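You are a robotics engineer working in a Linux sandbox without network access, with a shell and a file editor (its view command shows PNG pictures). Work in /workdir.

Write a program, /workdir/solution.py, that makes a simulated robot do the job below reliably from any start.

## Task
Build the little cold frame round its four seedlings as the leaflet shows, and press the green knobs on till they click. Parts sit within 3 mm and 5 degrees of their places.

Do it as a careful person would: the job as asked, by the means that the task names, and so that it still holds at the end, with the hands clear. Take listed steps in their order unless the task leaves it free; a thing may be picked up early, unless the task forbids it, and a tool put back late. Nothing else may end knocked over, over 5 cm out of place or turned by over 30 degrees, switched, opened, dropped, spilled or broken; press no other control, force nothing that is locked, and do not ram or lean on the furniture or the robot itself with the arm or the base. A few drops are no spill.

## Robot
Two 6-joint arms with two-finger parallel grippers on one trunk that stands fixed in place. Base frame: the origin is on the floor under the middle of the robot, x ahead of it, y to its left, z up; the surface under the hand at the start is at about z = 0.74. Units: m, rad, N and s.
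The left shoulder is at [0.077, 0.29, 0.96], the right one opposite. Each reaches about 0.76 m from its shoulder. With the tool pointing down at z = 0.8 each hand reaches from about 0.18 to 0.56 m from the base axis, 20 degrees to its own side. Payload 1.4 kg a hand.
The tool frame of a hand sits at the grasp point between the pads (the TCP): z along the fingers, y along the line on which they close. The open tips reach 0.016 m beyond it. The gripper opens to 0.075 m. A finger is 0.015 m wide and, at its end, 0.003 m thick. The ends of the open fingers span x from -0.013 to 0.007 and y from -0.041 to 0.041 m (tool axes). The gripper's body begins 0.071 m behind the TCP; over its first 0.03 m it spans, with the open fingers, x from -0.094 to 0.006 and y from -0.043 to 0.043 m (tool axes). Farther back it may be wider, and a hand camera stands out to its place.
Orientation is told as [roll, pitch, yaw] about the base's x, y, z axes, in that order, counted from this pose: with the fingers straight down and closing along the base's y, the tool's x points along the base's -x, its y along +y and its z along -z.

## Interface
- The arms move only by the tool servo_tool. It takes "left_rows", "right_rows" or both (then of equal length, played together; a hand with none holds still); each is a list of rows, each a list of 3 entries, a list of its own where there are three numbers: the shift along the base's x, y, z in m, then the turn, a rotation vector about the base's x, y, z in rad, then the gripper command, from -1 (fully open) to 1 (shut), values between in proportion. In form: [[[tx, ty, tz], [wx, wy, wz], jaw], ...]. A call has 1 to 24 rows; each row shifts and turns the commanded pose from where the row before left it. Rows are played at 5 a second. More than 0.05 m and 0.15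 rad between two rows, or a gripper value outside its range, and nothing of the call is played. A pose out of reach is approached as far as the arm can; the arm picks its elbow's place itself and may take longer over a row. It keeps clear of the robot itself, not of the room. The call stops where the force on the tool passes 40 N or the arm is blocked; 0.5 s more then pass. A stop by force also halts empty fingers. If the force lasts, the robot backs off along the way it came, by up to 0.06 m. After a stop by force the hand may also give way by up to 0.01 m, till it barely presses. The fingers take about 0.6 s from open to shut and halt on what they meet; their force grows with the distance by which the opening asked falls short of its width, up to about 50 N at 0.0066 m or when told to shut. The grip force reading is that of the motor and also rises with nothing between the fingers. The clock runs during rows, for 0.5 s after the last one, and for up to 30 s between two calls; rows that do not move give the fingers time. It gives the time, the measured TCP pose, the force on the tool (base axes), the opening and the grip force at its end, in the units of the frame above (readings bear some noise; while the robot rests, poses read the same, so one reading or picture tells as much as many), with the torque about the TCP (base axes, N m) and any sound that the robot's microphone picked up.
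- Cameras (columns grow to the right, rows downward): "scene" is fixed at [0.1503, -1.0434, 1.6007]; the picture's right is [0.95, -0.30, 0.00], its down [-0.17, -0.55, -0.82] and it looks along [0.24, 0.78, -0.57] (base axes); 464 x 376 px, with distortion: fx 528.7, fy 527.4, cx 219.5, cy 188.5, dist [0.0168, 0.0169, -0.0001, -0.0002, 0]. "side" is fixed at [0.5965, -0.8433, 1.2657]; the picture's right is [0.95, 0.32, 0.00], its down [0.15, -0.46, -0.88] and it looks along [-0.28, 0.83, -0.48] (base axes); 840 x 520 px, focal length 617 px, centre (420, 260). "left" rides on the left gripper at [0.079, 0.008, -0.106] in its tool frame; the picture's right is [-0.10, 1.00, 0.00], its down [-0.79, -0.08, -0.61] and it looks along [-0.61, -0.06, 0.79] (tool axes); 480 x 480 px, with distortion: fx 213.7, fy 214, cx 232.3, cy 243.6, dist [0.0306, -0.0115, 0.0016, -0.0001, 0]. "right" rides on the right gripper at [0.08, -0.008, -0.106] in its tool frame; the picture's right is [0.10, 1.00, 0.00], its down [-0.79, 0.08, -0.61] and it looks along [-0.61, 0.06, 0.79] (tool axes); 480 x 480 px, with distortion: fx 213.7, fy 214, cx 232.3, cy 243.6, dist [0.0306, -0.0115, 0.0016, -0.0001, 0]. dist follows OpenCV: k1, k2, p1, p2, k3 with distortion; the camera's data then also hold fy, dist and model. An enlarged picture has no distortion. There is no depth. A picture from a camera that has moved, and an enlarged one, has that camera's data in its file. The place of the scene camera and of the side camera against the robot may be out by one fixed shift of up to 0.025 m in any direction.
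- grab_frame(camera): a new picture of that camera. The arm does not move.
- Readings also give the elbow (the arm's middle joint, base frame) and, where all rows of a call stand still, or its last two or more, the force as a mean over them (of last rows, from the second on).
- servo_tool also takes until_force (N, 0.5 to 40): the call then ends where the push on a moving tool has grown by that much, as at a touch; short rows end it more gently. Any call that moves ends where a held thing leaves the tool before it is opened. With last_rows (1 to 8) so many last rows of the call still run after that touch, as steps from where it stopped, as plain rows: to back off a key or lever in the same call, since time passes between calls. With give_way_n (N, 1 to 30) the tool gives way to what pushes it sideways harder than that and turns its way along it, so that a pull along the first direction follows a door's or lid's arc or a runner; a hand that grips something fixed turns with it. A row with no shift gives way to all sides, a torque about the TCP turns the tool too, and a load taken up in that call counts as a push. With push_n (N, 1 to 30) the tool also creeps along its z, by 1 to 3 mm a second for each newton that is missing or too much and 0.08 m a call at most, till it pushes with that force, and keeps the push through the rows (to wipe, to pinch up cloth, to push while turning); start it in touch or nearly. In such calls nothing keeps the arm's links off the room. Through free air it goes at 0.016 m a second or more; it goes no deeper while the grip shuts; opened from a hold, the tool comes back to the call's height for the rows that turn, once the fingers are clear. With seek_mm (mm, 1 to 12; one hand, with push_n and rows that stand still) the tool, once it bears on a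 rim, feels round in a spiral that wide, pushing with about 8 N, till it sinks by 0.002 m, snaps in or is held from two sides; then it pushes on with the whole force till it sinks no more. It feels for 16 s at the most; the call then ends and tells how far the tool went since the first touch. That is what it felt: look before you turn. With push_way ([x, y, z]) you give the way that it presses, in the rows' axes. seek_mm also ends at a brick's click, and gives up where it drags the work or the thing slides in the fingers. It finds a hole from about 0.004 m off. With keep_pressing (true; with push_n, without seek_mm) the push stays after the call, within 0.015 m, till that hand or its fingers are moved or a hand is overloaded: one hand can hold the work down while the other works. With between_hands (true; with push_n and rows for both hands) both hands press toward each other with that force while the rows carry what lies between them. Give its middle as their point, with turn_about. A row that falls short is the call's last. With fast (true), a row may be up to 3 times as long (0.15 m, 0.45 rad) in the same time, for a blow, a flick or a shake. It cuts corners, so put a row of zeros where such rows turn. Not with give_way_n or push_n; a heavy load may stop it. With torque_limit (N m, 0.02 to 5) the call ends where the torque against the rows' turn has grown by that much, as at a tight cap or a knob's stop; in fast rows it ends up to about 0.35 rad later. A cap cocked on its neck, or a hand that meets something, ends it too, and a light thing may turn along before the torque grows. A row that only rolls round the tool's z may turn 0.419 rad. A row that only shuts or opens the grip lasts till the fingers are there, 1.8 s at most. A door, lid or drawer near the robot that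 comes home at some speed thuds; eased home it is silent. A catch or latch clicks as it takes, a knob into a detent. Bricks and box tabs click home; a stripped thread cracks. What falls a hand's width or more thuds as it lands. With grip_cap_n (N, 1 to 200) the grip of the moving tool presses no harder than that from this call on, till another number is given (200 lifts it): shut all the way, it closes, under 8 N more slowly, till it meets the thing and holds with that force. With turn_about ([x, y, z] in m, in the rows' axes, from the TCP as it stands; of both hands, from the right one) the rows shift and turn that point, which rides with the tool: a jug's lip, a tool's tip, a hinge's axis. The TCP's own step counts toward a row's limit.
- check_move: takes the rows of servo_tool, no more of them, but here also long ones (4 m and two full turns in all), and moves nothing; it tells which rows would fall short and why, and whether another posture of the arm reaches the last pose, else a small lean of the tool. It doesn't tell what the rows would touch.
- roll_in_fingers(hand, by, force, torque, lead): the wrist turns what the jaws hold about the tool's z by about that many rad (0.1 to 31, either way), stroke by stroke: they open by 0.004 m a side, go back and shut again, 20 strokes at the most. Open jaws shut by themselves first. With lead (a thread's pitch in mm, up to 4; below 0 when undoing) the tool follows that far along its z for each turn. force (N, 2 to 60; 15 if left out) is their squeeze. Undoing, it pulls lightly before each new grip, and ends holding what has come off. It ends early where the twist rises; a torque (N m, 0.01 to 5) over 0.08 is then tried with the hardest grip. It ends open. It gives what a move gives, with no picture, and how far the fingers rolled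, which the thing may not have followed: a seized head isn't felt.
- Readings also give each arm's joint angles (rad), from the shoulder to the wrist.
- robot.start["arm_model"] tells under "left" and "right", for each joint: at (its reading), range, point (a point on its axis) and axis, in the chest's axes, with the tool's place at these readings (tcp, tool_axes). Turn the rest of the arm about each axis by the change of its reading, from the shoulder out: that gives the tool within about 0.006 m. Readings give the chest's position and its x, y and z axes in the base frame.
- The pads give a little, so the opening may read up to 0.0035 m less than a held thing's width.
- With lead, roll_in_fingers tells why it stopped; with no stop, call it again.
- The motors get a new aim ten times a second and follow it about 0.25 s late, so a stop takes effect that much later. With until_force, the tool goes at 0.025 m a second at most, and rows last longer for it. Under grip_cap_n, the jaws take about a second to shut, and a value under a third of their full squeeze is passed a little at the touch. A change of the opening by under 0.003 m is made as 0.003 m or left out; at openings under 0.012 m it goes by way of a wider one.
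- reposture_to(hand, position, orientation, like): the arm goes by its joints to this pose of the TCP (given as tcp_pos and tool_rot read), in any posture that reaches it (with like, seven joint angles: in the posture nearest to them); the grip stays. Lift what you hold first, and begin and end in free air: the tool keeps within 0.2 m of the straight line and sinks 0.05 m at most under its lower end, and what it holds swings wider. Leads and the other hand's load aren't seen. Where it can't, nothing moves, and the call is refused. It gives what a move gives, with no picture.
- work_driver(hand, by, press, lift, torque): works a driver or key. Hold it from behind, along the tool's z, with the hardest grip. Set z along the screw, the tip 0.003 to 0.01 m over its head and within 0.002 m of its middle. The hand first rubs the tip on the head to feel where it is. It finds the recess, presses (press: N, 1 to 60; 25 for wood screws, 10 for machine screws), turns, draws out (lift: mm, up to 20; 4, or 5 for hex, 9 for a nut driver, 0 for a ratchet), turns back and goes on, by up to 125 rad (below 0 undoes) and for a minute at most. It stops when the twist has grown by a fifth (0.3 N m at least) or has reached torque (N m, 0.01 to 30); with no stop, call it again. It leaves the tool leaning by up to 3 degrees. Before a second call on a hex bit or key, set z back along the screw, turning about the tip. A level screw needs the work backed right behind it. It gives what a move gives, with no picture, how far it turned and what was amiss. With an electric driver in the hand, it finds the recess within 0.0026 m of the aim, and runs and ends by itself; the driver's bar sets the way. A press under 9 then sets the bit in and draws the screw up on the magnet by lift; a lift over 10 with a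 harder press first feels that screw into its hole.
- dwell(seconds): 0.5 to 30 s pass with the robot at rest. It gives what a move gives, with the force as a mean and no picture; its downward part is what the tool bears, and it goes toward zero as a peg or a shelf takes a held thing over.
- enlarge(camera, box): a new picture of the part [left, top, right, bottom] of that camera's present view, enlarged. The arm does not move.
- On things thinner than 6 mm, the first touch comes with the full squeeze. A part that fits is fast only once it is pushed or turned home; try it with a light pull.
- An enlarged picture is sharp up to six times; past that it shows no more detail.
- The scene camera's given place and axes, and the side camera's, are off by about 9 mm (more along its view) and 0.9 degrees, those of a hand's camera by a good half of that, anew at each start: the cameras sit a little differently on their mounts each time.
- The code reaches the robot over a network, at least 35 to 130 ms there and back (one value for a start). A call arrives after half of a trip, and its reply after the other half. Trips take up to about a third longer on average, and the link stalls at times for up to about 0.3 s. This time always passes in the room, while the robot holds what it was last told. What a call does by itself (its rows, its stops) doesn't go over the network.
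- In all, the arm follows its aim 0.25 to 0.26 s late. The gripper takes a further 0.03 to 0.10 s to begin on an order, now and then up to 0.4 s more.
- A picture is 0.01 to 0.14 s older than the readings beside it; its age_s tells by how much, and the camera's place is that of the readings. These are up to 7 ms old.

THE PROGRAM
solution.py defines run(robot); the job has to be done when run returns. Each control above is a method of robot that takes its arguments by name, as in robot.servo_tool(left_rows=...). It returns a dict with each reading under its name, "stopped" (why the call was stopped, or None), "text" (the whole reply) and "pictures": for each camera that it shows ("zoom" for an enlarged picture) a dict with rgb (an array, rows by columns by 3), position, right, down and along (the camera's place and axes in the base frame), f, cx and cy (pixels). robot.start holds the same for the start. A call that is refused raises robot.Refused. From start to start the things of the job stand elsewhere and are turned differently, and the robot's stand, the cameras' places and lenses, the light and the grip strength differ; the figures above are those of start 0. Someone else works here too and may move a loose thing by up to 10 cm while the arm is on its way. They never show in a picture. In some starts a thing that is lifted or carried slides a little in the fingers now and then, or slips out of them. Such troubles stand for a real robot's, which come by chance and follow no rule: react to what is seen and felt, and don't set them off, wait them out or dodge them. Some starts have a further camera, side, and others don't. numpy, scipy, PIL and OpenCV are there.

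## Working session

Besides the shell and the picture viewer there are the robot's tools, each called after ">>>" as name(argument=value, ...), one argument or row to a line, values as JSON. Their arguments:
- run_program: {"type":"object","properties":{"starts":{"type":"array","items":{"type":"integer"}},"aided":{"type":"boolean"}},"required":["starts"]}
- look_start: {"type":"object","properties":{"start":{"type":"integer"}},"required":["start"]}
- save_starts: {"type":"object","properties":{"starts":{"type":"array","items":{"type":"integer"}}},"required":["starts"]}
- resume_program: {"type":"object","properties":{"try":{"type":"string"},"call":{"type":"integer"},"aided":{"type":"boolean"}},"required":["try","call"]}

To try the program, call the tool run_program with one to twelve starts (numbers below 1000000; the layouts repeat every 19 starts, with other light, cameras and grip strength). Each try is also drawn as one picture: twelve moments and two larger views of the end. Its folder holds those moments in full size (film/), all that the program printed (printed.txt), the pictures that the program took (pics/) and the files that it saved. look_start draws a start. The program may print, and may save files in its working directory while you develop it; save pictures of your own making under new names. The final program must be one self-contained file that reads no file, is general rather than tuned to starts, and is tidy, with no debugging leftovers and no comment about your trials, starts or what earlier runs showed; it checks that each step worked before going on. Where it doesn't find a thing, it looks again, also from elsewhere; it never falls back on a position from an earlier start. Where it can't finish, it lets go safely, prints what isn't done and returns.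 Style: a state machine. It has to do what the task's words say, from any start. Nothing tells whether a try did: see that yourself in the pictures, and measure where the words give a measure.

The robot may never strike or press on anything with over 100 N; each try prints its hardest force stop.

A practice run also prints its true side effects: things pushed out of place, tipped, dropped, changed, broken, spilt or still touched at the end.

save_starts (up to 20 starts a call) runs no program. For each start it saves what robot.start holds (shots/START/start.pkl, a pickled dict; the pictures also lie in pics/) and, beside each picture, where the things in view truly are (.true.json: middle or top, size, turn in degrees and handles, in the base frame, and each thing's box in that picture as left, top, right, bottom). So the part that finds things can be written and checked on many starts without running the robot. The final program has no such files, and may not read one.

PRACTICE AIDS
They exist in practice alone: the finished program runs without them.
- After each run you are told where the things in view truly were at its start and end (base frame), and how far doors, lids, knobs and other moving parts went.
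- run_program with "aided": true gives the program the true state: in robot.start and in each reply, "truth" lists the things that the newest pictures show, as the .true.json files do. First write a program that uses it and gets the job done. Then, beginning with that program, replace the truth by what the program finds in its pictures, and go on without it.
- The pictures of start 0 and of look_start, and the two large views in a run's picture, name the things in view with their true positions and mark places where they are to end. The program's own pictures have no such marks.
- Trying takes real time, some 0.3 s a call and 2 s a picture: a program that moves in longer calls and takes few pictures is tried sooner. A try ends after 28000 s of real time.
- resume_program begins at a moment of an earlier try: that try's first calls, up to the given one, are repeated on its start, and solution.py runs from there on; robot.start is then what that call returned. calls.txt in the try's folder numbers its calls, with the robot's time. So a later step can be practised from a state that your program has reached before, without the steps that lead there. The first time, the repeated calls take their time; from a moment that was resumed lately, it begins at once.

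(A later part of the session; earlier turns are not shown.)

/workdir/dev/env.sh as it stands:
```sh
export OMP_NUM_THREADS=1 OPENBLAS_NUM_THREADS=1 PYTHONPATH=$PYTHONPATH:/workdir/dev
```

```bash
cd /workdir; cat src/e_bench.py
```

```text
from d_arm import *

# ----------------------------------------------------------------------------
# The bench: both arms, the things on the table, and ways to look at them.
# ----------------------------------------------------------------------------

PARKED = np.array([-0.5, 0.0, 1.55, 1.4, np.pi / 2, -0.5])
UNSEEN = Thing('unseen', np.eye(4), shape=Shape([
    block((170, 900), 800, (740, 890)),
    np.vstack([block((520, 900), 800, [740] * 2), block((670, 900), 800, [1000] * 2)])], spacing=400))
FINGER_TIPS = np.array([[0.004, OPEN / 2, 0.012], [0.004, -OPEN / 2, 0.012]])
FOUND, CONFIRMED, PLAIN, CERTAIN = 0.3, 0.45, 0.55, 0.7
ATTITUDES = np.array([turn('z', yaw) @ turn('y', tilt) for tilt in np.arange(0, 181, 20) * DEG
                      for yaw in np.linspace(0, 2 * np.pi, int(16 * np.sin(tilt)) + 2)[1:]])
MARKS = ('base', 'post', 'frame', 'knob', 'post rack', 'pane rack')
SLIDE_DOUBT = spread(2, 2, yaw=0.7)
HAND_DOUBT = spread(1.5, 1.5, 1.0, 0.3, 0.3, 0.3, about=shift(0.05, 0, -0.1))

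# For each kind that stands on the table: how many there are, and the least score of a match.
STOCK = {'leaflet': (1, 0.6), 'frame': (1, 0.7), 'post rack': (1, 0.55), 'pane rack': (1, 0.5),
         'lid': (2, 0.72), 'pot': (4, 0.55), 'knob': (4, 0.3)}


def holder_doubt(thing):
    """How a thing may stand otherwise in its holder, on the table, or where it has fallen."""
    if thing.leans():
        sway = 7 if thing.kind == 'knob' else 2
        return spread(4, 4, 1, sway, sway, 5, about=inverse(thing.pose) @ shift(*thing.middle()))
    if thing.parent is None:
        return spread(4, 4, 0.5, 0.2, 0.2, 3 * bool(thing.shape.symmetry))
    return spread(2.5, 0.4, 0.3, 2, 0.2, 0.4) if 'pane' in thing.kind else spread(0.7, 0.7, 0.4, 0.4, 0.4, 1.5)


def jumps(node, hand=None):
    """The node's offset, and others farther away than a fit reaches: across the table, or between a hand's pads."""
    steps = np.vstack([np.zeros(3), ring(0.01, 0, count=6), ring(0.02, 0, count=6)])
    plane = turn('z', heading((hand or node).pose)) @ turn('x', 90 * DEG * bool(hand))
    shifted = node.offset @ shift(*(carry(plane, steps) @ node.pose[:3, :3]).T)
    return [*shifted, *turn('y', np.array([-8, 8, -16, 16, -25, 25] if hand else []) * DEG) @ node.offset]


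class Trouble(Exception):
    """A step did not work."""


class Bench:
    def __init__(self, robot):
        self.arms = [Arm(robot, 'left'), Arm(robot, 'right')]
        self.things = []
        self.base, self.table = None, None
        self.grooves = collections.defaultdict(float)

    def all(self, kind):
        return [thing for thing in self.things if thing.kind == kind]

    def racks(self):
        return self.all('post rack') + self.all('pane rack')

    def missing(self):
        return [kind for kind, (count, _) in STOCK.items() if len(self.all(kind)) < count]

    def riders(self, node):
        return [thing for thing in self.things if thing.rides_on(node)]

    def other(self, arm):
        return self.arms[arm is self.arms[0]]

    def obstacles(self, arm):
        unseen = [] if self.all('leaflet') and len(self.racks()) == 2 else [UNSEEN]
        return [thing for thing in self.things if thing is not arm.held] + [STAND] + unseen + self.other(arm).parts()

    # Getting about.

    def travel(self, arm, joints):
        """Takes the arm to the posture. Where there is no way, or the robot holds the arm back, the other arm makes room."""
        for _ in range(2):
            legs = arm.route(joints, self.obstacles(arm))
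            stop = legs and arm.swing(legs)
            if stop:
                raise Trouble(f'the {arm.name} arm was stopped on its way: {stop}')
            if legs and norm((arm.hand.pose - arm.frames(joints)[3])[:3, 3]) < 0.025 or not self.park(self.other(arm)):
                break
        if not legs:
            raise Trouble(f'the {arm.name} arm finds no clear way')

    def park(self, arm):
        """Takes the arm out of the way if it can. Tells whether it moved."""
        legs = abs(arm.joints - PARKED).max() > 0.15 and arm.route(PARKED, self.obstacles(arm))
        return bool(legs) and not arm.swing(legs)

    def make_way(self, arm, postures):
        if arm.room(postures, self.other(arm).parts(), table=False).min() < 0.039:
            self.park(self.other(arm))

    def tour(self, arm, postures):
        """Takes the arm to each of the postures, always to the nearest one next."""
        left = list(postures)
        while left:
            self.travel(arm, left.pop(int(np.argmin(norm(np.array(left) - arm.joints)))))
            yield

    # Looking.

    def look(self, arm, points=None, margin=12):
        """A view from the arm's camera, enlarged to the points."""
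        parts = arm.parts()[:3] + self.other(arm).parts()
        screens = [carry(part.pose, solid) for part in parts for solid in part.shape.solids[:2 if part is parts[2] else None]]
        view = View(arm.snap(points, margin), arm.mount, arm.hand, screens, arm.table_colour)
        if points is None and arm.table_colour is None:
            view.measure_table()
            arm.table_colour = view.table_colour
        return view

    def first_clear(self, arm, postures, costs, points=None):
        """The cheapest of the postures in which the arm has room, and from which the other arm leaves the points in view."""
        order = np.argsort(costs)[:np.isfinite(costs).sum()]
        screens = [] if points is None else self.other(arm).parts()[2:]
        for first in range(0, min(len(order), 1500), 20):
            batch = order[first:first + 20]
            for k in batch[arm.room(postures[batch], self.obstacles(arm)) > 0.025]:
                eye = arm.cameras(postures[k])[:3, 3]
                if sum(screen.hides(points, eye).mean() for screen in screens) < 0.15:
                    return k
        raise Trouble(f'the {arm.name} arm finds no place to look from')

    def cover(self, arm, points, count):
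        """Postures that together show the points from near by, each from several places."""
        postures = arm.postures[arm.frames(arm.postures)[3][:, 2, 3] > 0.98]
        shown, distance = arm.in_sight(postures, points)
        eyes, chosen = arm.cameras(postures)[:, :3, 3], []
        steepness = (eyes[:, 2:] - points[:, 2]) / distance
        worth, need = shown * ramp(distance, 0.8, 0.5) * ramp(steepness, 0.45, 0.8), np.ones(len(points))
        for _ in range(count):
            fresh = np.all([norm(eyes - eyes[k]) > 0.1 for k in chosen], axis=0)
            chosen.append(self.first_clear(arm, postures, -(worth @ need) * fresh))
            need *= 1 - 0.6 * worth[chosen[-1]]
        return postures[chosen]

    def watch(self, arm, points, elevation=50 * DEG, away=0.0):
        """Takes the arm to where it sees the points well, and at least so far away from where it looks from now.

        A part in the other hand is watched obliquely to that hand's own view, and past its fingers.
        """
        postures, other = np.vstack([arm.joints, arm.postures]), self.other(arm)
        shown, distance = arm.in_sight(postures, points)
        eyes = arm.cameras(postures)[:, :3, 3]
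        sights = unit(eyes - points.mean(0))
        costs = 20 * (1 - shown.mean(1)) + distance.mean(1).clip(0.22, None) / 0.08 + 0.3 * norm(postures - arm.joints)
        costs += ((np.arcsin(sights[:, 2]) - elevation) / (15 * DEG)) ** 2 + 8 * (norm(eyes - eyes[0]) < away)
        costs[0] -= 1.0
        if other.held:
            own_sight = other.cameras(other.joints)[:2, 3] - points.mean(0)[:2]
            costs += 10 * (abs(unit(sights[:, :2]) @ unit(own_sight)) - 0.4) ** 2
            hidden, fingers = np.ones(len(costs)), other.parts()[:2]
            for k in np.argsort(costs)[:300]:
                eye = eyes[k] + other.held.middle() - points.mean(0)
                places = carry(other.held.pose, edges_toward(other.held, eye)[:, :3])
                hidden[k] = sum(finger.hides(places, eye).mean() for finger in fingers)
            costs += 10 * hidden
        best = self.first_clear(arm, postures, costs, points)
        if best:
            self.travel(arm, postures[best])

    def nearer_arm(self, point):
        return self.arms[int(point[1] < 0)]

    def match(self, views, thing, freedom, holder, sure=0.0):
        """Fits the thing, and the holder with what is fixed to it, to the views. Gives the two matching shares.

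        Where a share is less than sure, it tries farther around.
        """
        marks = [other for other in self.things if holder and other.rides_on(holder) and other is not thing and other.kind in MARKS]
        hand = thing.parent if thing.parent is not holder else None
        freedoms = {holder: SLIDE_DOUBT} if holder else {}
        freedoms.update({view.parent: HAND_DOUBT for view in views if marks or not hand})
        task = {**freedoms, thing: freedom}, [thing] + marks, views, self.things
        known, holder_known = thing.offset, holder and holder.offset
        shares = fit(*task)
        if min(shares[0], max(shares[1:], default=1)) < sure:
            node = thing if hand else holder or thing
            shares = best_fit(node, jumps(node, hand), *task, max(0.04, CONFIRMED - shares[0]))
        share, holder_share = shares[0], max(shares[1:], default=0)
        if holder and max(share, holder_share) < FOUND:
            holder.offset = holder_known
        if share < FOUND:
            thing.offset = known
        elif thing.kind == 'post' and not hand and self.face_post(thing, views):
            raise Trouble('the grooves of a post face another way than they seemed to')
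        return share, holder_share

    # Calibration.

    def sight_fingers(self, arm):
        """Where the tips of the open fingers are in the camera's frame, or None."""
        arm.grip(OPEN)
        picture = arm.snap(carry(arm.hand.pose, block((-10, 7), 42, (-15, 16)) * MM), 20)
        fingers = [Thing('finger', pose, arm.hand, FINGER_EDGES) for pose in finger_poses(OPEN)]
        for depth in (0, 10, -10, 20, -20):
            view = View(picture, arm.mount @ shift(z=depth * MM), arm.hand)
            for size in (1.0, 0.3):
                shares = fit({view: size * spread(4, 4, 4, 0.5, 0.5, 0.5)}, fingers, [view])
            if shares.min() > 0.55:
                return carry(inverse(view.offset), FINGER_TIPS)
        return None

    def sight_base(self, view):
        """The base's pose as a view from an arm that is not yet calibrated has it, or None."""
        found = search(SHAPES['base'], [view], level=TABLE + BOARD * MM, count=1)[0][0]
        for yaw in (0, 90, 12, -12, 45, -45):
            base = Thing('base', found @ turn('z', yaw * DEG))
            ray = unit((inverse(base.pose) @ view.pose)[:3, 3])
            if fit({base: np.c_[spread(8, 8, 8, 3, 3, 4), np.r_[0.03 * ray, 0, 0, 0]]}, [base], [view]) > 0.75:
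                fit({base: spread(5, 5, 5, 2, 2, 2)}, [base], [view])
                return base.pose
        return None

    def varied_postures(self, arm, count):
        """Postures that show the whole base and differ as much as they can."""
        shown, distance = arm.in_sight(arm.postures, self.base.corners())
        steep = arm.cameras(arm.postures)[:, 2, 3] - TABLE > 0.55 * distance.mean(1)
        postures = arm.postures[shown.all(1) & steep & (distance.mean(1) < 0.5)]
        apart, chosen = norm(postures - postures.mean(0)), []
        for _ in range(count):
            chosen.append(postures[self.first_clear(arm, postures, -apart)])
            apart = np.min([norm((postures - joints) * (2, 2, 2, 2, 2, 0.7)) for joints in chosen], axis=0)
        return chosen

    def calibrate(self, sightings, tips):
        """Finds the arms' errors and the base's place. Gives the misfit of each sighting.

        sightings: (arm, read joints, the base in the camera), arm after arm; tips: for each arm, its finger tips in the camera.
        The readings are taken to be nearly right in the posture in which an arm began.
        """
        owners, joints, bases = map(np.array, zip(*sightings))

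        def unpack(values):
            errors = dict(zip(self.arms, values[3:].reshape(2, -1) * ERROR_SIZES))
            return shift(*values[:2], TABLE + BOARD * MM) @ turn('z', values[2]), errors

        def misfits(values):
            base, errors = unpack(values)
            cameras = np.concatenate([arm.tool_at(joints[owners == arm], errors[arm]) @ arm.mount_at(errors[arm]) for arm in self.arms])
            of_base = untwist(inverse(base) @ cameras @ bases) / ([0.8 * MM] * 3 + [0.15 * DEG] * 3)
            of_tips = [(carry(arm.mount_at(errors[arm]), seen) - FINGER_TIPS) / (0.2 * MM) for arm, seen in tips.items()]
            at_first = [(arm.tool_at(arm.first_joints, errors[arm]) - chain(arm.side, arm.first_joints)[3])[:3, 3] / (0.004, 0.007, 0.0015)
                        for arm in self.arms]
            return np.r_[of_base.ravel(), np.ravel(of_tips), np.ravel(at_first), values[3:]]

        start = np.r_[self.base.pose[:2, 3], heading(self.base.pose), np.ravel([arm.errors / ERROR_SIZES for arm in self.arms])]
        solution = least_squares(misfits, start, loss='soft_l1', f_scale=2.5, x_scale='jac')
        self.base.offset, errors = unpack(solution.x)
        for arm in self.arms:
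            arm.errors = errors[arm]
            arm.renew_hand()
        return norm(solution.fun[:6 * len(sightings)].reshape(-1, 6))

    # Finding things.

    def spot(self, kind, views):
        """Adds the things of the kind that the views show and that are missing from the known ones."""
        count, least = STOCK[kind]
        for pose, score in search(SHAPES[kind], views, count=count + 2):
            known = self.all(kind)
            if score > least and len(known) < count and all(norm((pose - thing.pose)[:2, 3]) > 0.025 for thing in known):
                thing = Thing(kind, pose)
                fit({thing: spread(6, 6, yaw=4 * bool(thing.shape.symmetry))}, [thing], views, self.things)
                self.things.append(thing)
                if 'rack' in kind:
                    self.fill_rack(thing)

    def face_post(self, post, views):
        """Turns the post so that its grooves are where the views so far show them. Gives the quarter turns."""
        signs = self.grooves[post] + sum(groove_signs(post, view, self.things) for view in views)
        quarters = int(np.argmax(signs + np.roll(signs, -1)))
        post.offset = post.offset @ turn('z', quarters * 90 * DEG)
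        self.grooves[post] = np.roll(signs, -quarters)
        return quarters

    def faces_known(self, post):
        return (self.grooves[post][:2] - self.grooves[post][2:]).min() > 0.8

    def find_again(self, holder, views):
        """Moves the base or a rack to where the views show it."""
        known = holder.offset
        found = [pose @ turn('z', np.pi * (pose[:2, 0] @ known[:2, 0] < 0)) for pose, _ in search(holder.shape, views, known[2, 3], 3)]
        best_fit(holder, [known] + found, {holder: spread(6, 6, yaw=4)}, [holder], views, self.things, 0.1)

    def outline_table(self):
        """The table reaches at least as far as the things that stand on it."""
        corners = np.vstack([thing.corners() for thing in self.things])
        self.table = ConvexHull(corners[corners[:, 2] < TABLE + 5 * MM, :2]).equations

    def on_table(self, poses, margin=-0.015):
        return (poses[..., :2, 3] @ self.table[:, :2].T + self.table[:, 2]).max(-1) < margin

    def close_views(self, points):
        arm, views = self.nearer_arm(points.mean(0)), []
        for elevation, away in ((80, 0.0), (45, 0.12)):
            self.watch(arm, points, elevation * DEG, away)
            views.append(self.look(arm, points, 25))
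        return views

    def green_guesses(self, thing, views, others):
        """Near views and poses for a lost pot or knob: every attitude, with its green where no other thing explains it."""
        spots = Spots(thing.kind, views, others)
        for _ in range(3):
            place, votes = spots.take_best()
            if votes > Spots.LEAST:
                near = self.close_views(place + block(*[thing.shape.radius + 0.03] * 2, 0.02))
                place = Spots(thing.kind, views + near * 3, others).take_best(np.c_[place - 0.05, place + 0.05])[0]
                poses = shift(*place) @ ATTITUDES @ shift(*-Thing(thing.kind, STANDING).mark())
                heights = clearance([Thing(thing.kind, poses)], [])
                if Spots(thing.kind, near).votes(place[None]) > Spots.LEAST:
                    yield near, poses[heights > min(heights.max(), 0) - 0.015]

    def pale_guesses(self, thing, views, others):
        """Near views and poses for a lost part: where it seems to rest on the table or on a board, and tipped from there."""
        found = [Thing(thing.kind, pose) for rest in RESTS.get(thing.kind, []) for level in (TABLE, TABLE + BOARD * MM)
                 for pose, score in search(thing.shape, views, level, 10, rest) if score > FOUND and self.on_table(pose, 0.11)]
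        found = [guess for guess in found if clearance([guess], others, table=False)[0] > -4 * MM]
        found.sort(key=lambda guess: -fit({guess: holder_doubt(guess)}, [guess], views, others)[0])
        yaw, roll, pitch = grid((0, 180), (0, -15, 15), (0, -15, 15)).T * DEG
        for guess in found[:4]:
            middle = shift(*guess.middle())
            near = self.close_views(guess.middle() + block(*[thing.shape.radius] * 2, 0.02))
            yield near, middle @ turn('z', yaw) @ turn('x', roll) @ turn('y', pitch) @ inverse(middle) @ guess.pose

    def examine(self, thing, views, poses):
        """Finds out how a part stands or lies, beginning at each of the poses. Tells whether it is there."""
        freedom, thing.parent = spread(6, 6, 6, 8, 8, 8 * bool(thing.shape.symmetry), about=shift(*thing.shape.centre)), None
        best_fit(thing, poses, {thing: freedom, **{view.parent: HAND_DOUBT for view in views}}, [thing], views, self.things)
        if (abs(carry(inverse(self.base.pose), thing.middle()[None])[0, :2]) < self.base.shape.skin.max(0)[:2]).all():
            thing.ride(self.base)
        if thing.kind == 'post':
            self.grooves.pop(thing, None)
            self.face_post(thing, views)
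        if self.match(views, thing, 0.3 * freedom, thing.parent)[0] < (CONFIRMED if thing.kind in GREENS else PLAIN):
            return False
        height = thing.corners()[:, 2].min() - TABLE
        if not thing.parent and height < 6 * MM:
            thing.offset = shift(z=-height) @ thing.pose if lean(thing.pose) > 4 * DEG else upright(thing.pose, TABLE)
        return True

    def seek(self, thing, views, others):
        """Looks for a lost part in its holder, and then all over the table. Tells whether it is found."""
        last = thing.offset, thing.parent
        if thing.parent and self.match(self.close_views(thing.corners()), thing, holder_doubt(thing), thing.parent, CERTAIN)[0] > CONFIRMED:
            return True
        guesses = self.green_guesses if thing.kind in GREENS else self.pale_guesses
        if any(self.examine(thing, *guess) for guess in guesses(thing, views, others)):
            return True
        thing.offset, thing.parent = last
        return False

    def fill_rack(self, rack):
        if rack.kind == 'post rack':
            self.things += [Thing('post', shift(0, y * MM, BOARD * MM), rack) for y in POST_HOLES]
        else:
            self.things += [Thing('long pane' if y > 0 else 'short pane', shift(0, y * MM, SLOT_FLOOR * MM), rack) for y in PANE_SLOTS]

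    def check_rack(self, rack):
        """Measures a rack and its parts from near by, from further places where a view leaves doubts."""
        parts = [thing for thing in self.riders(rack) if thing is not rack]
        posts = [part for part in parts if part.kind == 'post']
        points = np.vstack([part.corners() for part in parts + [rack]])
        arm = self.nearer_arm(points.mean(0))
        for elevation in (60, 80, 45):
            self.watch(arm, points[::max(1, len(points) // 30)], elevation * DEG)
            views = [self.look(arm, points, 30)]
            for size in (2.0, 0.5):
                shares = list(fit({rack: size * spread(4, 4, 0.5, yaw=2)}, [rack], views, self.things))
            shares += [fit({part: holder_doubt(part)}, [part], views, self.things)[0] for part in parts]
            for post in posts:
                self.face_post(post, views)
            if min(shares) > FOUND and all(map(self.faces_known, posts)):
                return
```

```bash
cd /workdir; cat src/d_arm.py; cat dev/t1.py; cat dev/util.py; cat dev/a3.py
```

```text
from c_vision import *

# ----------------------------------------------------------------------------
# The arms: kinematics, solids and motion.
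# ----------------------------------------------------------------------------

UPPER_ARM, FOREARM, WRIST, ELBOW_BEND = 0.264, 0.2522, 0.0739, 0.2402
FINGER_TIP = shift(0.044, 0, 0.1664)
LOWER = np.array([-2.583, -1.536, 0.035, -1.536, 0.035, -2.059])
UPPER = np.array([3.019, 2.059, 3.054, 1.536, 3.107, 2.059])
DOWN = turn('y', np.pi)
SHOULDER = shift(z=0.96)
OPEN = 0.075
STIFFNESS = np.array([300, 330, 400, 23, 23, 15])

FINGER_SECTIONS = [((-8, 7), 3, 16), ((-23, 8), 5, -2), ((-40, 10), 8, -20), ((-58, 11), 14, -35),
                   ((-92, 13), 18, -49), ((-92, 13), 18, -62)]
FINGER = Shape([np.vstack([grid(x, (0, y), [z]) for x, y, z in pair]) for pair in zip(FINGER_SECTIONS, FINGER_SECTIONS[1:])], spacing=7)
FINGER_EDGES = Shape([block(1, 1, (-61, -60))],
                     [line((5.95, 2.88, 13), (5.9, 5.6, -2), ANY, 1), line((3, 0, 14.2), (-4, 0, 14.2), ANY, 1),
                      line((-7.14, 0, 12), (-17.8, 0, 0), ANY, 1), line((4.55, 1.2, 16), (4.55, 1.9, 16), ANY, 0.15)])
PALM = Shape([block((-94, 12), 48, (-95, -53)), drum((-190, 31), (-95, 31), x=-44), block((-14, 70), 12, (-112, -100)),
              carry(shift(79, 0, -106) @ turn('y', -0.66), block(12, 20, 12))], spacing=14)
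HAND_CORNERS = np.vstack(FINGER.solids + PALM.solids)
HAND_CORNERS = HAND_CORNERS[ConvexHull(HAND_CORNERS).vertices]
LINKS = [Shape([block(40, 40, (-40, 300))], spacing=40), Shape([block(42, 36, (-30, 280))], spacing=25),
         Shape([block((-92, 36), 36, (-30, 108))], spacing=20)]


def chain(side, joints):
    """Poses of the upper arm, the forearm, the wrist and the tool. The side is 1 on the right and -1 on the left."""
    q = np.moveaxis(joints, -1, 0)
    upper = shift(0.06, -0.3 * side) @ SHOULDER @ turn('z', side * q[0]) @ shift(0.02) @ turn('y', q[1])
    fore = upper @ shift(z=UPPER_ARM) @ turn('y', q[2] - ELBOW_BEND)
    wrist = fore @ shift(z=FOREARM) @ turn('y', q[3] + ELBOW_BEND)
    return upper, fore, wrist, wrist @ shift(z=WRIST) @ turn('x', side * (q[4] - np.pi / 2)) @ turn('z', side * q[5]) @ FINGER_TIP


def solve(side, tool):
    """Joint angles for a pose of the tool, and by how much the arm could stretch farther."""
    hand = inverse(shift(0.06, -0.3 * side) @ SHOULDER) @ tool @ inverse(FINGER_TIP)
    swing = np.arctan2(hand[..., 1, 3], hand[..., 0, 3])
    hand = turn('z', -swing) @ hand
    sway, pitch = -np.arcsin(hand[..., 1, 2].clip(-1, 1)), np.arctan2(hand[..., 0, 2], hand[..., 2, 2]) % (2 * np.pi)
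    roll = heading(turn('x', -sway) @ turn('y', -pitch) @ hand)
    out, up = hand[..., 0, 3] - 0.02 - WRIST * np.sin(pitch), hand[..., 2, 3] - WRIST * np.cos(pitch)
    span = np.hypot(out, up)
    elbow = np.arccos(((span ** 2 - UPPER_ARM ** 2 - FOREARM ** 2) / (2 * UPPER_ARM * FOREARM)).clip(-1, 1))
    lift = np.arctan2(out, up) - np.arctan2(FOREARM * np.sin(elbow), UPPER_ARM + FOREARM * np.cos(elbow))
    joints = [side * swing, lift, elbow + ELBOW_BEND, pitch - lift - elbow - ELBOW_BEND, side * sway + np.pi / 2, side * roll]
    return np.stack(joints, -1), UPPER_ARM + FOREARM - span


def hand_pose(point, bearing, tilt):
    """The tool at the point, leaning from the vertical so that the fingers point toward the bearing."""
    return shift(*np.moveaxis(np.asarray(point), -1, 0)) @ turn('z', bearing) @ turn('y', -tilt) @ DOWN


def finger_poses(opening):
    return shift(y=opening / 2), shift(y=-opening / 2) @ np.diag([1.0, -1.0, 1.0, 1.0])


STAND = Thing('stand', np.eye(4), shape=Shape([block((-170, 167), 440, (810, 862)), block((-75, 0), 40, (860, 1600)),
                                               block((10, 110), (250, 350), (860, 1000)),
                                               block((10, 110), (-350, -250), (860, 1000))], spacing=200))

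# What the readings leave out: joint offsets, the joints' give under the hand's weight, the seat of the
# camera, a steady shift of the hand, and the tilt of the arm's mount.
OFFSETS, GIVE, CAMERA_SEAT, HAND_SHIFT, ARM_TILT = slice(0, 6), slice(6, 10), slice(10, 16), slice(16, 19), slice(19, 21)
ERROR_SIZES = np.array([0.02, 0.02, 0.02, 0.05, 0.025, 0.035] + [0.012, 0.012, 0.02, 0.04] + [0.004, 0.004, 0.009] + [0.008] * 3
                       + [0.015, 0.007, 0.01] + [0.01, 0.01])
USUAL_GIVE = np.array([0.018, 0.004, 0.03, 0.07])
ELBOW_PLAY = 0.13


def shifted(side, joints, step):
    """The joints with the hand shifted by a small step. A nearly stretched elbow follows only part of the way."""
    moved = solve(side, shift(*step) @ chain(side, joints)[3])[0]
    bending = (moved - joints)[..., 2:3]
    return moved + (bending - bending.clip(-ELBOW_PLAY, ELBOW_PLAY)) * (0, 0.5, -1, 0.5, 0, 0)


def levers(side, joints):
    """How far the hand's weight hangs out from each of the four joints that bear it."""
    upper, fore, wrist, tool = chain(side, joints)
    weight = (tool @ shift(-0.04, 0, -0.1))[..., :3, 3]
    pivots = [(upper, 1), (fore, 1), (wrist, 1), (wrist @ shift(z=WRIST), 0)]
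    return np.stack([np.cross(pose[..., :3, axis], weight - pose[..., :3, 3])[..., 2] * (-1 if axis else -side)
                     for pose, axis in pivots], -1)


class Arm:
    """One arm. Joints and poses are the true ones, as far as the calibration knows, unless named as read.

    The hand is a node at the tool, made anew after each move; views and the held thing ride on it.
    """

    def __init__(self, robot, name):
        self.robot, self.name, self.side = robot, name, 1 if name == 'right' else -1
        self.reading, self.errors = robot.start, np.zeros(len(ERROR_SIZES))
        self.lens = {key: robot.start['pictures'][name][key] for key in ('f', 'cx', 'cy')}
        self.size = robot.start['pictures'][name]['rgb'].shape[0]
        self.first_joints = self.read_joints()
        self.given_mount = inverse(chain(self.side, self.first_joints)[3]) @ camera_pose(robot.start['pictures'][name])
        self.opening, self.table_colour, self.held, self.heard = self.read('width'), None, None, ''
        self.postures = self.sample_postures()
        self.renew_hand()

    def read(self, key):
        return self.reading[f'{self.name}_{key}']

    def read_joints(self):
        return np.delete(self.read('joint angles'), 2)

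    def bend(self, joints, errors):
        sag = levers(self.side, joints) * (USUAL_GIVE + errors[GIVE])
        return errors[OFFSETS] + np.insert(sag, [0, 4], 0, axis=-1)

    def true_joints(self, read_joints, errors):
        joints = shifted(self.side, read_joints, errors[HAND_SHIFT])
        return joints + self.bend(joints, errors)

    @staticmethod
    def seat(errors):
        return SHOULDER @ twist([0, 0, 0, *errors[ARM_TILT], 0]) @ inverse(SHOULDER)

    def tool_at(self, read_joints, errors):
        return self.seat(errors) @ chain(self.side, self.true_joints(read_joints, errors))[3]

    def mount_at(self, errors):
        return self.given_mount @ twist(errors[CAMERA_SEAT])

    @property
    def joints(self):
        return self.true_joints(self.read_joints(), self.errors)

    @property
    def mount(self):
        return self.mount_at(self.errors)

    def renew_hand(self):
        self.hand = Node(self.frames(self.joints)[3])
        if self.held:
            self.held.parent = self.hand

    def frames(self, joints):
        return [self.seat(self.errors) @ pose for pose in chain(self.side, joints)]

    def as_read(self, joints):
        return shifted(self.side, joints - self.bend(joints - self.errors[OFFSETS], self.errors), -self.errors[HAND_SHIFT])

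    def slack(self, joints):
        """The least angle left to a joint's stop or to the stretched elbow."""
        aims = np.stack([self.as_read(joints), joints - self.errors[OFFSETS]])
        return np.minimum(np.minimum(aims - LOWER, UPPER - aims).min(-1), (aims[..., 2] - ELBOW_BEND) / 2 - 0.08).min(0)

    def posture(self, tool):
        """Joints for a pose of the tool, and their slack, which is below 0 where the pose is out of reach."""
        joints, spare = solve(self.side, inverse(self.seat(self.errors)) @ tool)
        return joints, np.where(spare > 0, self.slack(joints), spare - 0.1)

    def sample_postures(self):
        """A stock of postures over the table to choose viewpoints from."""
        draw = np.random.default_rng(0).uniform((-1.2, 0.18, 0.83, -2.1, -0.3, -0.6), (1.4, 0.6, 1.16, 2.1, 0.9, 0.6), (40000, 6))
        swing, radius, height, bearing, tilt, sway = draw.T
        swing = swing * self.side
        points = np.stack([0.06 + radius * np.cos(swing), radius * np.sin(swing) - 0.3 * self.side, height], 1)
        joints, slack = self.posture(hand_pose(points, swing + bearing, tilt) @ turn('x', sway))
        return joints[(slack > 0.12) & (joints[:, 2] > 0.85) & (points[:, 0] > 0.22) & (abs(points[:, 1]) < 0.5)]

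    def cameras(self, postures):
        return self.frames(postures)[3] @ self.mount

    def in_sight(self, postures, points):
        """For each posture and point: whether the camera has it clear of the fingers, and how far away it is."""
        cameras = self.cameras(postures)
        pixels = project(self.lens, cameras, points)[0] / self.size
        limit = np.clip(0.42 + 0.9 * (abs(pixels[..., 0] - 0.5) - 0.15), 0.42, 0.6)
        shown = (abs(pixels[..., 0] - 0.5) < 0.46) & (pixels[..., 1] > 0.04) & (pixels[..., 1] < limit)
        return shown, norm(points - cameras[:, None, :3, 3])

    def parts(self, joints=None, opening=None):
        """The fingers, the palm and the links, as things."""
        *links, tool = self.frames(self.joints if joints is None else joints)
        fingers = finger_poses(max(self.read('width'), self.opening) if opening is None else opening)
        return ([Thing('finger', tool @ pose, shape=FINGER) for pose in fingers] + [Thing('palm', tool, shape=PALM)]
                + [Thing('link', pose, shape=shape) for pose, shape in zip(links, LINKS)])

    def servo(self, rows, **options):
        try:
            self.reading = self.robot.servo_tool(**{f'{self.name}_rows': rows}, **options)
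        except self.robot.Refused as refusal:
            return str(refusal)
        self.heard += str(self.reading.get('heard') or '')
        self.renew_hand()
        return self.reading['stopped']

    def play(self, steps, speed=1.0, **options):
        """Plays steps of the commanded pose. Tells why the arm stopped, if it did."""
        jaw = float(np.clip(1 - 2 * self.opening / OPEN, -1, 1))
        rows = []
        for step in steps:
            count = int(max(norm(step[:3]) / 0.049, norm(step[3:]) / 0.147) / speed) + 1
            rows += [[(step[:3] / count).tolist(), (step[3:] / count).tolist(), jaw]] * count
        for first in range(0, len(rows), 24):
            stop = self.servo(rows[first:first + 24], **options)
            if stop:
                return stop
        return None

    def steps_through(self, postures):
        poses = chain(self.side, self.as_read(np.vstack([self.joints, postures])))[3]
        return step_between(poses[:-1], poses[1:])

    def swing(self, legs):
        """Straight moves of the joints from posture to posture, with a short rest between them."""
        stations, postures = [self.joints, *legs], []
        for start, end in zip(stations, stations[1:]):
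            path = np.linspace(start, end, 200)
            steps = self.steps_through(path)[1:]
            rows = np.cumsum(np.maximum(norm(steps[:, :3]) / 0.044, norm(steps[:, 3:]) / 0.132))
            cuts = np.searchsorted(rows, np.linspace(0, rows[-1], int(rows[-1]) + 2)[1:-1])
            postures += [*path[cuts + 1], end, end]
        return self.play(self.steps_through(postures[:-1]))

    def glide(self, steps, **options):
        """Straight moves of the hand; each step counts from where it is now."""
        return self.play(self.steps_through(self.posture(stepped(self.frames(self.joints)[3], steps))[0]), 0.6, **options)

    def bring(self, tool, **options):
        """Takes the hand to a pose near by, sideways before downward, and nudges it till the readings show it there."""
        step = step_between(self.hand.pose, tool)
        goal = stepped(self.frames(self.joints)[3], step)
        stop = self.glide([step * (1, 1, 0, 1, 1, 1), step] if step[2] < -0.01 else [step], **options)
        for _ in range(3):
            step = step_between(self.hand.pose, goal)
            if stop or norm(step * (1, 1, 0.3, 0.06, 0.06, 0.06)) < 0.7 * MM:
                break
            stop = self.glide([step * (0.7, 0.7, 0.4, 0.7, 0.7, 0.7)], **options)
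        return stop

    def rise(self, height, **options):
        return self.glide([[0, 0, height, 0, 0, 0]], **options)

    def load(self):
        return self.read('wrist_force')[2]

    def bear(self, force, anchor):
        """Presses straight down with about this force and keeps the hand over the anchor pose.

        Each joint is led by as much as it will give; else the soft wrist would swerve and drag the work along.
        """
        tool = self.frames(self.joints)[3]
        lifts = (self.frames(self.joints + 1e-4 * np.eye(6))[3][:, 2, 3] - tool[2, 3]) / 1e-4
        lead = np.clip(self.load() - force, -6, 12) * lifts / STIFFNESS
        over = stepped(tool, step_between(tool, anchor) * (0.6, 0.6, 0, 0.6, 0.6, 0.6))
        return self.play([*self.steps_through([self.posture(over)[0] + lead]), *np.zeros((2, 6))], 0.15)

    def snap(self, points, margin):
        """A picture without distortion from the hand's camera, enlarged to the points and a margin in pixels."""
        low, high = np.zeros(2), np.full(2, float(self.size))
        if points is not None:
            pixels = project(self.lens, self.hand.pose @ self.mount, points)[0].clip(0, self.size)
            half = np.clip(np.ptp(pixels, axis=0).max() / 2 + margin, 50, self.size / 2)
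            middle = np.clip((pixels.min(0) + pixels.max(0)) / 2, half, self.size - half)
            low, high = middle - half, middle + half
        return self.robot.enlarge(camera=self.name, box=[int(v) for v in (*low, *high)])['pictures']['zoom']

    def grip(self, opening, **options):
        self.opening = opening
        self.play(np.zeros((1, 6)), **options)

    def room(self, joints, obstacles, table=True):
        """How far the hand, the wrist, the forearm and the held thing keep from the obstacles."""
        parts = self.parts(joints)
        if self.held:
            parts.append(Thing(self.held.kind, parts[2].pose @ self.held.offset))
        return clearance(parts[:3] + parts[4:], obstacles, table)

    def route(self, goal, obstacles, margin=0.015):
        """The shortest chain of straight joint moves to the goal that keeps clear, or None."""
        ends, weights = np.stack([self.joints, goal]), np.array([3, 3, 2, 1.3, 1, 0.7])
        tight = self.room(ends, obstacles)

        def tilt(path):
            return lean(self.frames(path)[3] @ self.held.offset) if self.held else np.zeros(1)

        def clear(path):
            away = norm(self.frames(path)[3][:, None, :3, 3] - self.frames(ends)[3][:, :3, 3])
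            needed = np.minimum((tight - 0.002 + 0.2 * (away - 0.015).clip(0, None)).min(1), margin)
            return (self.room(path, obstacles) >= needed) & (tilt(path) < max(25 * DEG, 1.5 * tilt(ends).max()))

        def passable(start, end):
            count = int(norm((end - start) * weights) / 0.1) + 3
            path = np.linspace(start, end, count)
            return all(clear(path[k::4]).all() for k in (2, 0, 1, 3) if k < count)

        if passable(*ends):
            return [goal]
        random = np.random.default_rng(0)
        lifts = np.array([[0.02], [0.06], [0.12]])
        lifted = np.vstack([*self.posture(shift(z=lifts) @ self.frames(ends)[3])[0], *(ends - lifts[..., None] * (0, 2, 0, 0, 0, 0))])
        for scatter in (0.06, 0.15, 0.3):
            blend = random.uniform(-0.3, 1.3, (150, 1)).clip(0, 1)
            nodes = ends[0] + blend * (ends[1] - ends[0]) + random.normal(0, scatter, (150, 6)) / weights * 2
            nodes[:, 1:3] -= random.uniform(0, 0.25 + scatter, (150, 2)) * (1, 0.5)
            nodes = np.vstack([lifted, nodes])
            nodes = nodes[self.slack(nodes) > 0.02]
            nodes = np.vstack([ends, nodes[clear(nodes)][:60]])
            lengths, checked = norm((nodes[:, None] - nodes) * weights) + 0.5, {(0, 1): False}
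            lengths[0, 1] = np.inf
            while len(checked) < 250:
                before = dijkstra(lengths, indices=0, return_predecessors=True)[1]
                order = [1]
                while order[0] > 0:
                    order.insert(0, before[order[0]])
                if order[0] < 0:
                    break
                for leg in zip(order, order[1:]):
                    if leg not in checked:
                        checked[leg] = passable(*nodes[list(leg)])
                    if not checked[leg]:
                        lengths[leg] = np.inf
                        break
                else:
                    return list(nodes[order[1:]])
        return None
from util import *
job=loadjob('034_start51',693); a,b=job.arms
t,=job.ready('long pane'); s,=job.free_seats('long pane'); rack,=job.all('pane rack')
print(t.pose[:3,3],heading(t.pose)/DEG,job.shifts[rack],step_between(job.homes[rack],rack.pose)*[1000,1000,1000,57,57,57],a.errors*1000)
H=HANDLING['long pane']
P=job.pick_costs('long pane',standing(t.pose)); print(np.isfinite(P).sum(),np.isfinite(job.picks(t)).sum(),np.isfinite(job.seat_costs(H,[s],job.fixtures(t))).sum())
J,sl=a.posture(shift(z=np.array([0,.04]))[:,None,None]@standing(t.pose)@H.grasps); sl=sl.min(0)
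for k in np.argsort(-sl.ravel())[:5]:
    i,j=np.unravel_index(k,sl.shape); print(sl[i,j],J[:,i,j].round(2).tolist(),H.grasps[i,j,:3,3]*1000,180-lean(H.grasps[i,j])/DEG)
import sys,time,glob,pickle; sys.path.insert(0,'/workdir/src')
import importlib,os
_last=sorted(glob.glob('/workdir/src/[a-z]_*.py'))[-1]
globals().update({k:v for k,v in vars(importlib.import_module(os.path.basename(_last)[:-3])).items() if not k.startswith('__')})
from mont import mont
import truth
exec(open('/workdir/dev/suffix.py').read())
def log(run):
    f=open(glob.glob(f'/workdir/runs/{run}')[0]+'/log.pkl','rb'); L=[]
    while True:
        try: L.append(pickle.load(f))
        except EOFError: return L
def data(run): return pickle.load(open(glob.glob(f'/workdir/runs/{run}')[0]+'/data.pkl','rb'))
def loadfit(run,k):
    fr,th,vs,ot=load(f'/workdir/runs/{run}/fits/{k:04d}.pkl')
    for v in vs: v.rgb=v.picture['rgb'].astype(np.float32)
    return fr,th,vs,ot
def crop(view,points,size=620,things=(),others=(),pad=8):
    p=view.project(np.array(points))[0]; c=(p.min(0)+p.max(0))/2; h=np.ptp(p,axis=0).max()/2+pad; s=size/(2*h)
    M=np.array([[s,0,(h-c[0])*s],[0,s,(h-c[1])*s]]); im=cv2.warpAffine(view.picture['rgb'],M,(size,size),flags=cv2.INTER_CUBIC)
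    for k,t in enumerate(things):
        e=visible_edges(t,view,others)
        for q in view.project(carry(t.pose,e[:,:3]))[0]:
            cv2.circle(im,tuple(np.clip((M@np.r_[q,1])*8,-1e5,1e5).astype(int)),8,(255,0,255) if k==0 else (0,90,255),-1,cv2.LINE_AA,3)
    return im
def rectify(view,pose,xr,zr,y=0,res=8):
    X,Z=np.meshgrid(np.arange(xr[0],xr[1],1/res),np.arange(zr[1],zr[0],-1/res))
    p=view.project(carry(pose,np.stack([X,0*X+y,Z],-1).reshape(-1,3)*MM))[0].reshape(X.shape+(2,)).astype(np.float32)
    im=cv2.remap(view.picture['rgb'],p,None,cv2.INTER_CUBIC)
    for x in range(int(xr[0])//10*10,int(xr[1]),10): cv2.line(im,(int((x-xr[0])*res),0),(int((x-xr[0])*res),14),(255,0,0)); cv2.putText(im,str(x),(int((x-xr[0])*res),26),0,.4,(255,0,0))
    for z in range(int(zr[0])//10*10,int(zr[1]),10): cv2.line(im,(0,int((zr[1]-z)*res)),(14,int((zr[1]-z)*res)),(255,0,0)); cv2.putText(im,str(z),(14,int((zr[1]-z)*res)),0,.4,(255,0,0))
    return im
def loadjob(run,n):
    name,n,job=load(f'/workdir/runs/{run}/snaps/{n}.pkl')
    for a in job.arms:
        if not hasattr(a,'first_joints'): a.errors[GIVE]-=USUAL_GIVE
        e,a.errors=a.errors,0*a.errors; a.postures=a.sample_postures(); a.errors=e
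    return job
def say(m): return m and '%s %s g%.0f -> %s L%.0f'%(m.arm.name,m.thing.kind,180-lean(m.grasp)/DEG,(m.seat.pose[:3,3]*1000).round(),lean(m.seat.pose)/DEG)
from util import *
import sys
# offline plan of the whole job from the survey of a real run
for run in sys.argv[1:]:
    fs=sorted(glob.glob(f'/workdir/runs/{run}/snaps/*.pkl'),key=lambda p:int(os.path.basename(p)[:-4]))
    name,n,b=load(fs[2]); fresh=Job(type('R',(),dict(start=truth.start(0))))
    for k,v in vars(fresh).items(): b.__dict__.setdefault(k,v)
    b.lay_out_seats(); out=[]; t0=time.time(); last=None
    for _ in range(40):
        kind=next((k for k in b.seats if b.free_seats(k)),None)
        if not kind: break
        if kind!=last: out.append('|'+kind[:4]); last=kind
        try:
            m=b.plan_slide(kind)
            if m:
                t=m.thing.parent or m.thing; D=m.seat.pose@inverse(standing(m.thing.pose)); st=step_between(t.pose,D@t.pose); b.shifts[t]+=1
                out.append('[%s %.0f %.0f %.0f]'%(t.kind[:4],st[0]*1e3,st[1]*1e3,st[5]/DEG)); t.offset=stepped(t.pose,st*.87); continue
            m=b.plan_clearing() or b.plan_move(kind)
        except Trouble as e: out.append('FAIL'); break
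        H=HANDLING[m.thing.kind]; tool=standing(m.thing.pose)@m.grasp
        c=rate(m.arm,tool[None],H.lift,H.width+.016,b.fixtures(m.thing))[0]
        angles=np.array(H.turns)*2*np.pi/H.grasps.shape[1]; cs=rate(m.arm,m.seat.pose@turn('z',angles)@m.grasp,m.seat.hover,H.width+.006,b.fixtures(m.thing))
        final=m.seat in b.seats[kind]
        out.append('%s%s%.0f%s'%('' if final else 'RELAY' if m.thing.kind==kind else 'CLEAR',m.arm.name[0],180-lean(tool)/DEG,':%.1f/%.1f'%(c,cs.min()) if max(c,cs.min())>2 else ''))
        m.thing.parent,m.thing.offset=m.seat.parent,m.seat.offset
        if final: m.seat.part=m.thing
    print(run[4:],' '.join(out),'%.0fs'%(time.time()-t0),flush=True)
```

```bash
cd /workdir/dev; . ./env.sh; cat suffix.py | head -150; cat tr.sh; ls /workdir/runs | tail -25; df -h /workdir | tail -1
```

```text
# ---- development harness ----
import os, pickle, time, sys, builtins, traceback, json
np.set_printoptions(precision=2, suppress=True, linewidth=190)
DEV = dict(n=0, k=0, clock=0.0, out=None, fits=[], job=None)


def trace(*a):
    if DEV['out']:
        print('%4d %6.1f' % (DEV['n'], DEV['clock']), *a, file=DEV['out'], flush=True)


class Recorder:
    def __init__(self, robot):
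        self.r, self.start, self.Refused = robot, robot.start, robot.Refused

    def __getattr__(self, name):
        def call(**kw):
            drop = DEV.get('drop')
            if drop and name == 'servo_tool' and drop[0].name + '_rows' in kw and drop[1] in [f.name for f in traceback.extract_stack()]:
                key, DEV['drop'] = drop[0].name + '_rows', None
                k = int(drop[2] * max(len(kw[key]) - 2, 0))
                rows = kw[key][:k] + [[r[0], r[1], 1 - 2 * (HANDLING[drop[0].held.kind].width + 0.012) / OPEN] for r in kw[key][k:k + 2]]
                self.r.servo_tool(**{key: rows})
                reply = self.r.servo_tool(**{key: [[[0, 0, 0], [0, 0, 0], rows[-1][2]]] * 2 + [[[0, 0, 0], [0, 0, 0], 1]] * 3})
                reply['stopped'] = 'test: the held thing left the tool'
                DEV['n'] += 1
            else:
                reply = getattr(self.r, name)(**kw)
            DEV['n'] += 1
            DEV['clock'] = reply.get('clock', DEV['clock'])
            if name != 'enlarge':
                h = 'left' if 'left_rows' in kw else 'right'
                odd = [l for l in reply['text'].split('\n') if not l.startswith(('left', 'right', 'chest', 'clock', 'truth', 'stopped', 'heard'))] + [(k, reply[k]) for k in reply if not k.startswith(('left', 'right', 'chest', 'clock', 'truth', 'stopped', 'text', 'pictures'))]
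                opts = {k: v for k, v in kw.items() if not k.endswith('rows')}
                if opts or reply['stopped'] or odd or DEV.get('all') or sys._getframe(3).f_code.co_name in ('grip', 'bear'):
                    trace('   ', h[0], len(kw.get(h + '_rows', [])), 'rows', opts, 'at', (np.array(reply[h + '_tcp_pos']) * 1000).round(1).tolist(), 'F', reply[h + '_wrist_force'],
                          'w %.1f' % (reply[h + '_width'] * 1000), 'g', reply[h + '_grasp_force'], (reply['stopped'] or '')[:75], odd or '')
            return reply
        return call


def overlay(view, things, others=(), scale=1):
    im = cv2.resize((view.rgb * (0.7 + 0.3 * view.clear[..., None])).astype(np.uint8), None, fx=scale, fy=scale, interpolation=cv2.INTER_CUBIC)
    for k, t in enumerate(things):
        e = visible_edges(t, view, [o for o in others if o.kind != t.kind or norm(o.pose[:3, 3] - t.pose[:3, 3]) > .012])
        if len(e):
            for p in view.project(carry(t.pose, e[:, :3]))[0]:
                cv2.circle(im, tuple(np.clip((p + .5) * scale * 8 - 4, -1e5, 1e5).astype(int)), 5, (255, 0, 255) if k == 0 else (0, 90, 255), -1, cv2.LINE_AA, 3)
    return im


class Saver(pickle.Pickler):
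    def persistent_id(self, o):
        if isinstance(o, Recorder): return ('robot',)
        if isinstance(o, Trouble): return ('trouble', str(o), getattr(o, 'thing', None))
        if isinstance(o, Shape):
            for k, s in [*SHAPES.items(), ('finger', FINGER), ('palm', PALM), ('unseen', UNSEEN.shape), ('stand', STAND.shape)]:
                if s is o: return ('shape', k)
        if isinstance(o, type) and o.__name__ in globals() and globals()[o.__name__] is o: return ('class', o.__name__)
        if isinstance(o, np.ndarray) and o.ndim == 2 and o.shape[1] == 6 and len(o) > 3000: return ('none',)
        if isinstance(o, np.ndarray) and o.ndim >= 2 and o.shape[:2] == (480, 480) and o.dtype == np.float32 and o.ndim == 3: return ('none',)
        if isinstance(o, dict) and 'leaf' in o and 'pale' in o: return ('none',)


class Loader(pickle.Unpickler):
    robot = None
    def persistent_load(self, p):
        if p[0] == 'robot': return self.robot
        if p[0] == 'trouble': return Lost(p[2]) if p[2] else Trouble(p[1])
        if p[0] == 'shape': return {**SHAPES, 'finger': FINGER, 'palm': PALM, 'unseen': UNSEEN.shape, 'stand': STAND.shape}[p[1]]
        if p == ('class', 'Lost'): return lambda *a: Lost.__new__(Lost, *a)
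        if p[0] == 'class': return globals()[p[1]]


def load(path, robot=None):
    l = Loader(open(path, 'rb')); l.robot = robot
    return l.load()


def instrument():
    global fit
    plain = fit
    def logged(freedoms, things, views, others=(), **kw):
        who = sys._getframe(1).f_code.co_name
        k = 1
        while who in ('observe', 'match', '<listcomp>'): k += 1; who = sys._getframe(k).f_code.co_name
        quiet = who in ('sight_base', 'spot', 'sight_fingers', 'best_fit', '<lambda>')
        before = [n.offset for n in freedoms]
        if not quiet:
            DEV['k'] += 1
            with open('fits/%04d.pkl' % DEV['k'], 'wb') as f: Saver(f).dump((freedoms, things, views, list(others)))
        shares = plain(freedoms, things, views, others, **kw)
        if not quiet:
            moved = ['%s %.1f/%.1f' % (getattr(n, 'kind', 'hand')[:5], norm(untwist(inverse(b) @ n.offset)[:3]) * 1000, norm(untwist(inverse(b) @ n.offset)[3:]) / DEG) for n, b in zip(freedoms, before)]
            trace('  fit', DEV['k'], who, things[0].kind, shares, *moved)
            cv2.imwrite('fits/%04d.jpg' % DEV['k'], np.hstack([overlay(v, things, others) for v in views[:3]])[..., ::-1])
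        return shares
    fit = logged
    global best_fit
    plain_best = best_fit
    def logged_best(node, starts, freedoms, things, views, others, *a):
        k = 1
        while (who := sys._getframe(k).f_code.co_name) in ('observe', 'match'): k += 1
        before = inverse(views[0].pose) @ things[0].pose
        if who == 'examine':
            DEV['k'] += 1
            with open('fits/%04d.pkl' % DEV['k'], 'wb') as f: Saver(f).dump((freedoms, things, views, list(others)))
        shares = plain_best(node, starts, freedoms, things, views, others, *a)
        d = untwist(inverse(before) @ inverse(views[0].pose) @ things[0].pose)
        if who in ('examine', 'find_again') or norm(d[:3]) > .003 or norm(d[3:]) > .05:
            if who != 'examine': DEV['k'] += 1
            trace('  JUMP', DEV['k'], who, things[0].kind, shares, '%.1f/%.1f' % (norm(d[:3]) * 1000, norm(d[3:]) / DEG), things[0].pose[:3, 3] * 1000, things[0].pose[:3, 2])
            cv2.imwrite('fits/%04d.jpg' % DEV['k'], np.hstack([overlay(v, things, others) for v in views[:3]])[..., ::-1])
        return shares
    best_fit = logged_best
    def wrap(name):
        method = getattr(Job, name)
        def state(self):
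            m = self.move
            trace('STATE', name, *([m.arm.name, m.thing.kind, m.thing.pose[:3, 3] * 1000, 'to', (m.seat.pose[:3, 3] * 1000).round(), 'tilt %.0f' % (180 - lean(m.grasp) / DEG)] if name == 'grasp' else []))
            with open('snaps/%d.pkl' % DEV['n'], 'wb') as f: Saver(f).dump((name, DEV['n'], self))
            if name == 'choose' and self.seats and any(k in STOP_AFTER and not self.free_seats(k) and self.unchecked[0][-1] != k for k in self.seats): return None
            if name == 'carry' and m.seat in self.seats[m.thing.kind]:
                n = len(self.seats[m.thing.kind]) - len(self.free_seats(m.thing.kind))
                rng = np.random.default_rng()
                if n in DROPS.get(m.thing.kind, []):
                    DROPS[m.thing.kind].remove(n)
                    DEV['drop'] = (m.arm, 'travel' if rng.random() < .8 else 'align', rng.random())
            try: return method(self)
            except Trouble as t:
                trace('TROUBLE', t); print(DEV['n'], name, 'trouble:', t); raise
        state.__name__ = name
        setattr(Job, name, state)
    for name in STATES:
        if hasattr(Job, name): wrap(name)
    def after(name, note):
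        method = getattr(Job, name)
        def noted(self, *a, **k):
            r = method(self, *a, **k); note(self, r, *a); return r
        setattr(Job, name, noted)
    def note_measure(self, r, *a):
        t = self.move.thing; e = step_between(self.goal.pose, t.pose)
        trace('      off', e[:3] * 1000, e[3:] / DEG, 'miss %.1f' % (level_miss(t, self.goal.pose) * 1000))
    after('measure', note_measure)
    glide = Arm.glide
    def noted_glide(self, steps, **k):
        a = self.frames(self.joints)[3]; r = glide(self, steps, **k)
        with open('glides.txt', 'a') as f: print(DEV['n'], self.side, int(bool(r)), *np.round(np.array(steps)[-1] * 1000, 2), *np.round(step_between(a, self.frames(self.joints)[3]) * 1000, 2), file=f)
#!/bin/bash
# tr.sh run from to : compact trace
awk -v a=${2:-0} -v b=${3:-99999} '$1>=a && $1<=b' /workdir/runs/$1/trace.txt | sed -E "s/stopped in row [0-9]+ \((left|right) hand\): the force on the tool changed.*/STOP/; s/\{'until_force': ([0-9.]+)\}/u\1/; s/ +/ /g; s/^ //; s/^([0-9]+) [0-9.]+ /\1 /" | cut -c1-${W:-150}
031_start24
032_start110
032_start23
032_start24
032_start32
033_start35
033_start36
033_start37
033_start38
033_start39
033_start40
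033_start41
033_start42
033_start43
033_start44
033_start45
033_start46
034_start47
034_start48
034_start49
034_start50
034_start51
034_start52
034_start53
034_start54
/dev/vda        252G   33G   49G  41% /
```

```bash
cd /workdir/dev; . ./env.sh; grep -n -i "slide\|choose\|trouble" /workdir/runs/034_start51/trace.txt | cut -c1-170 | head -60
```

```text
29:  62  103.6 STATE choose
38:  70  118.6 STATE slide
41:  74  122.8 STATE choose
67: 100  165.2 STATE choose
93: 126  196.5 STATE choose
126: 158  231.8 STATE choose
158: 190  274.0 STATE choose
164: 194  277.9 STATE choose
208: 237  317.7 STATE choose
235: 262  343.8 STATE choose
298: 329  399.9 STATE choose
335: 366  439.1 STATE choose
457: 496  544.5 STATE choose
522: 560  600.7 STATE choose
532: 564  607.5 STATE choose
546: 577  630.1 STATE slide
554: 582  636.1 STATE choose
598: 626  693.9 STATE choose
633: 660  743.1 STATE choose
666: 693  799.6 STATE choose
667: 693  799.6 TROUBLE no grasp gets a long pane to its place
669: 693  799.6 STATE choose
677: 717  840.5 STATE choose
678: 717  840.5 TROUBLE no grasp gets a long pane to its place
680: 717  840.5 STATE choose
688: 745  880.9 STATE choose
689: 745  880.9 TROUBLE no grasp gets a long pane to its place
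691: 745  880.9 STATE choose
699: 777  924.0 STATE choose
700: 777  924.0 TROUBLE no grasp gets a long pane to its place
702: 777  924.0 STATE choose
710: 809  966.8 STATE choose
711: 809  966.8 TROUBLE no grasp gets a long pane to its place
713: 809  966.8 STATE choose
721: 841 1009.0 STATE choose
722: 841 1009.0 TROUBLE no grasp gets a long pane to its place
724: 841 1009.0 STATE choose
732: 873 1051.8 STATE choose
733: 873 1051.8 TROUBLE no grasp gets a long pane to its place
735: 873 1051.8 STATE choose
743: 905 1093.2 STATE choose
744: 905 1093.2 TROUBLE no grasp gets a long pane to its place
746: 905 1093.2 STATE choose
754: 937 1136.0 STATE choose
755: 937 1136.0 TROUBLE no grasp gets a long pane to its place
757: 937 1136.0 STATE choose
765: 969 1178.7 STATE choose
766: 969 1178.7 TROUBLE no grasp gets a long pane to its place
768: 969 1178.7 STATE choose
776:1001 1221.5 STATE choose
777:1001 1221.5 TROUBLE no grasp gets a long pane to its place
```

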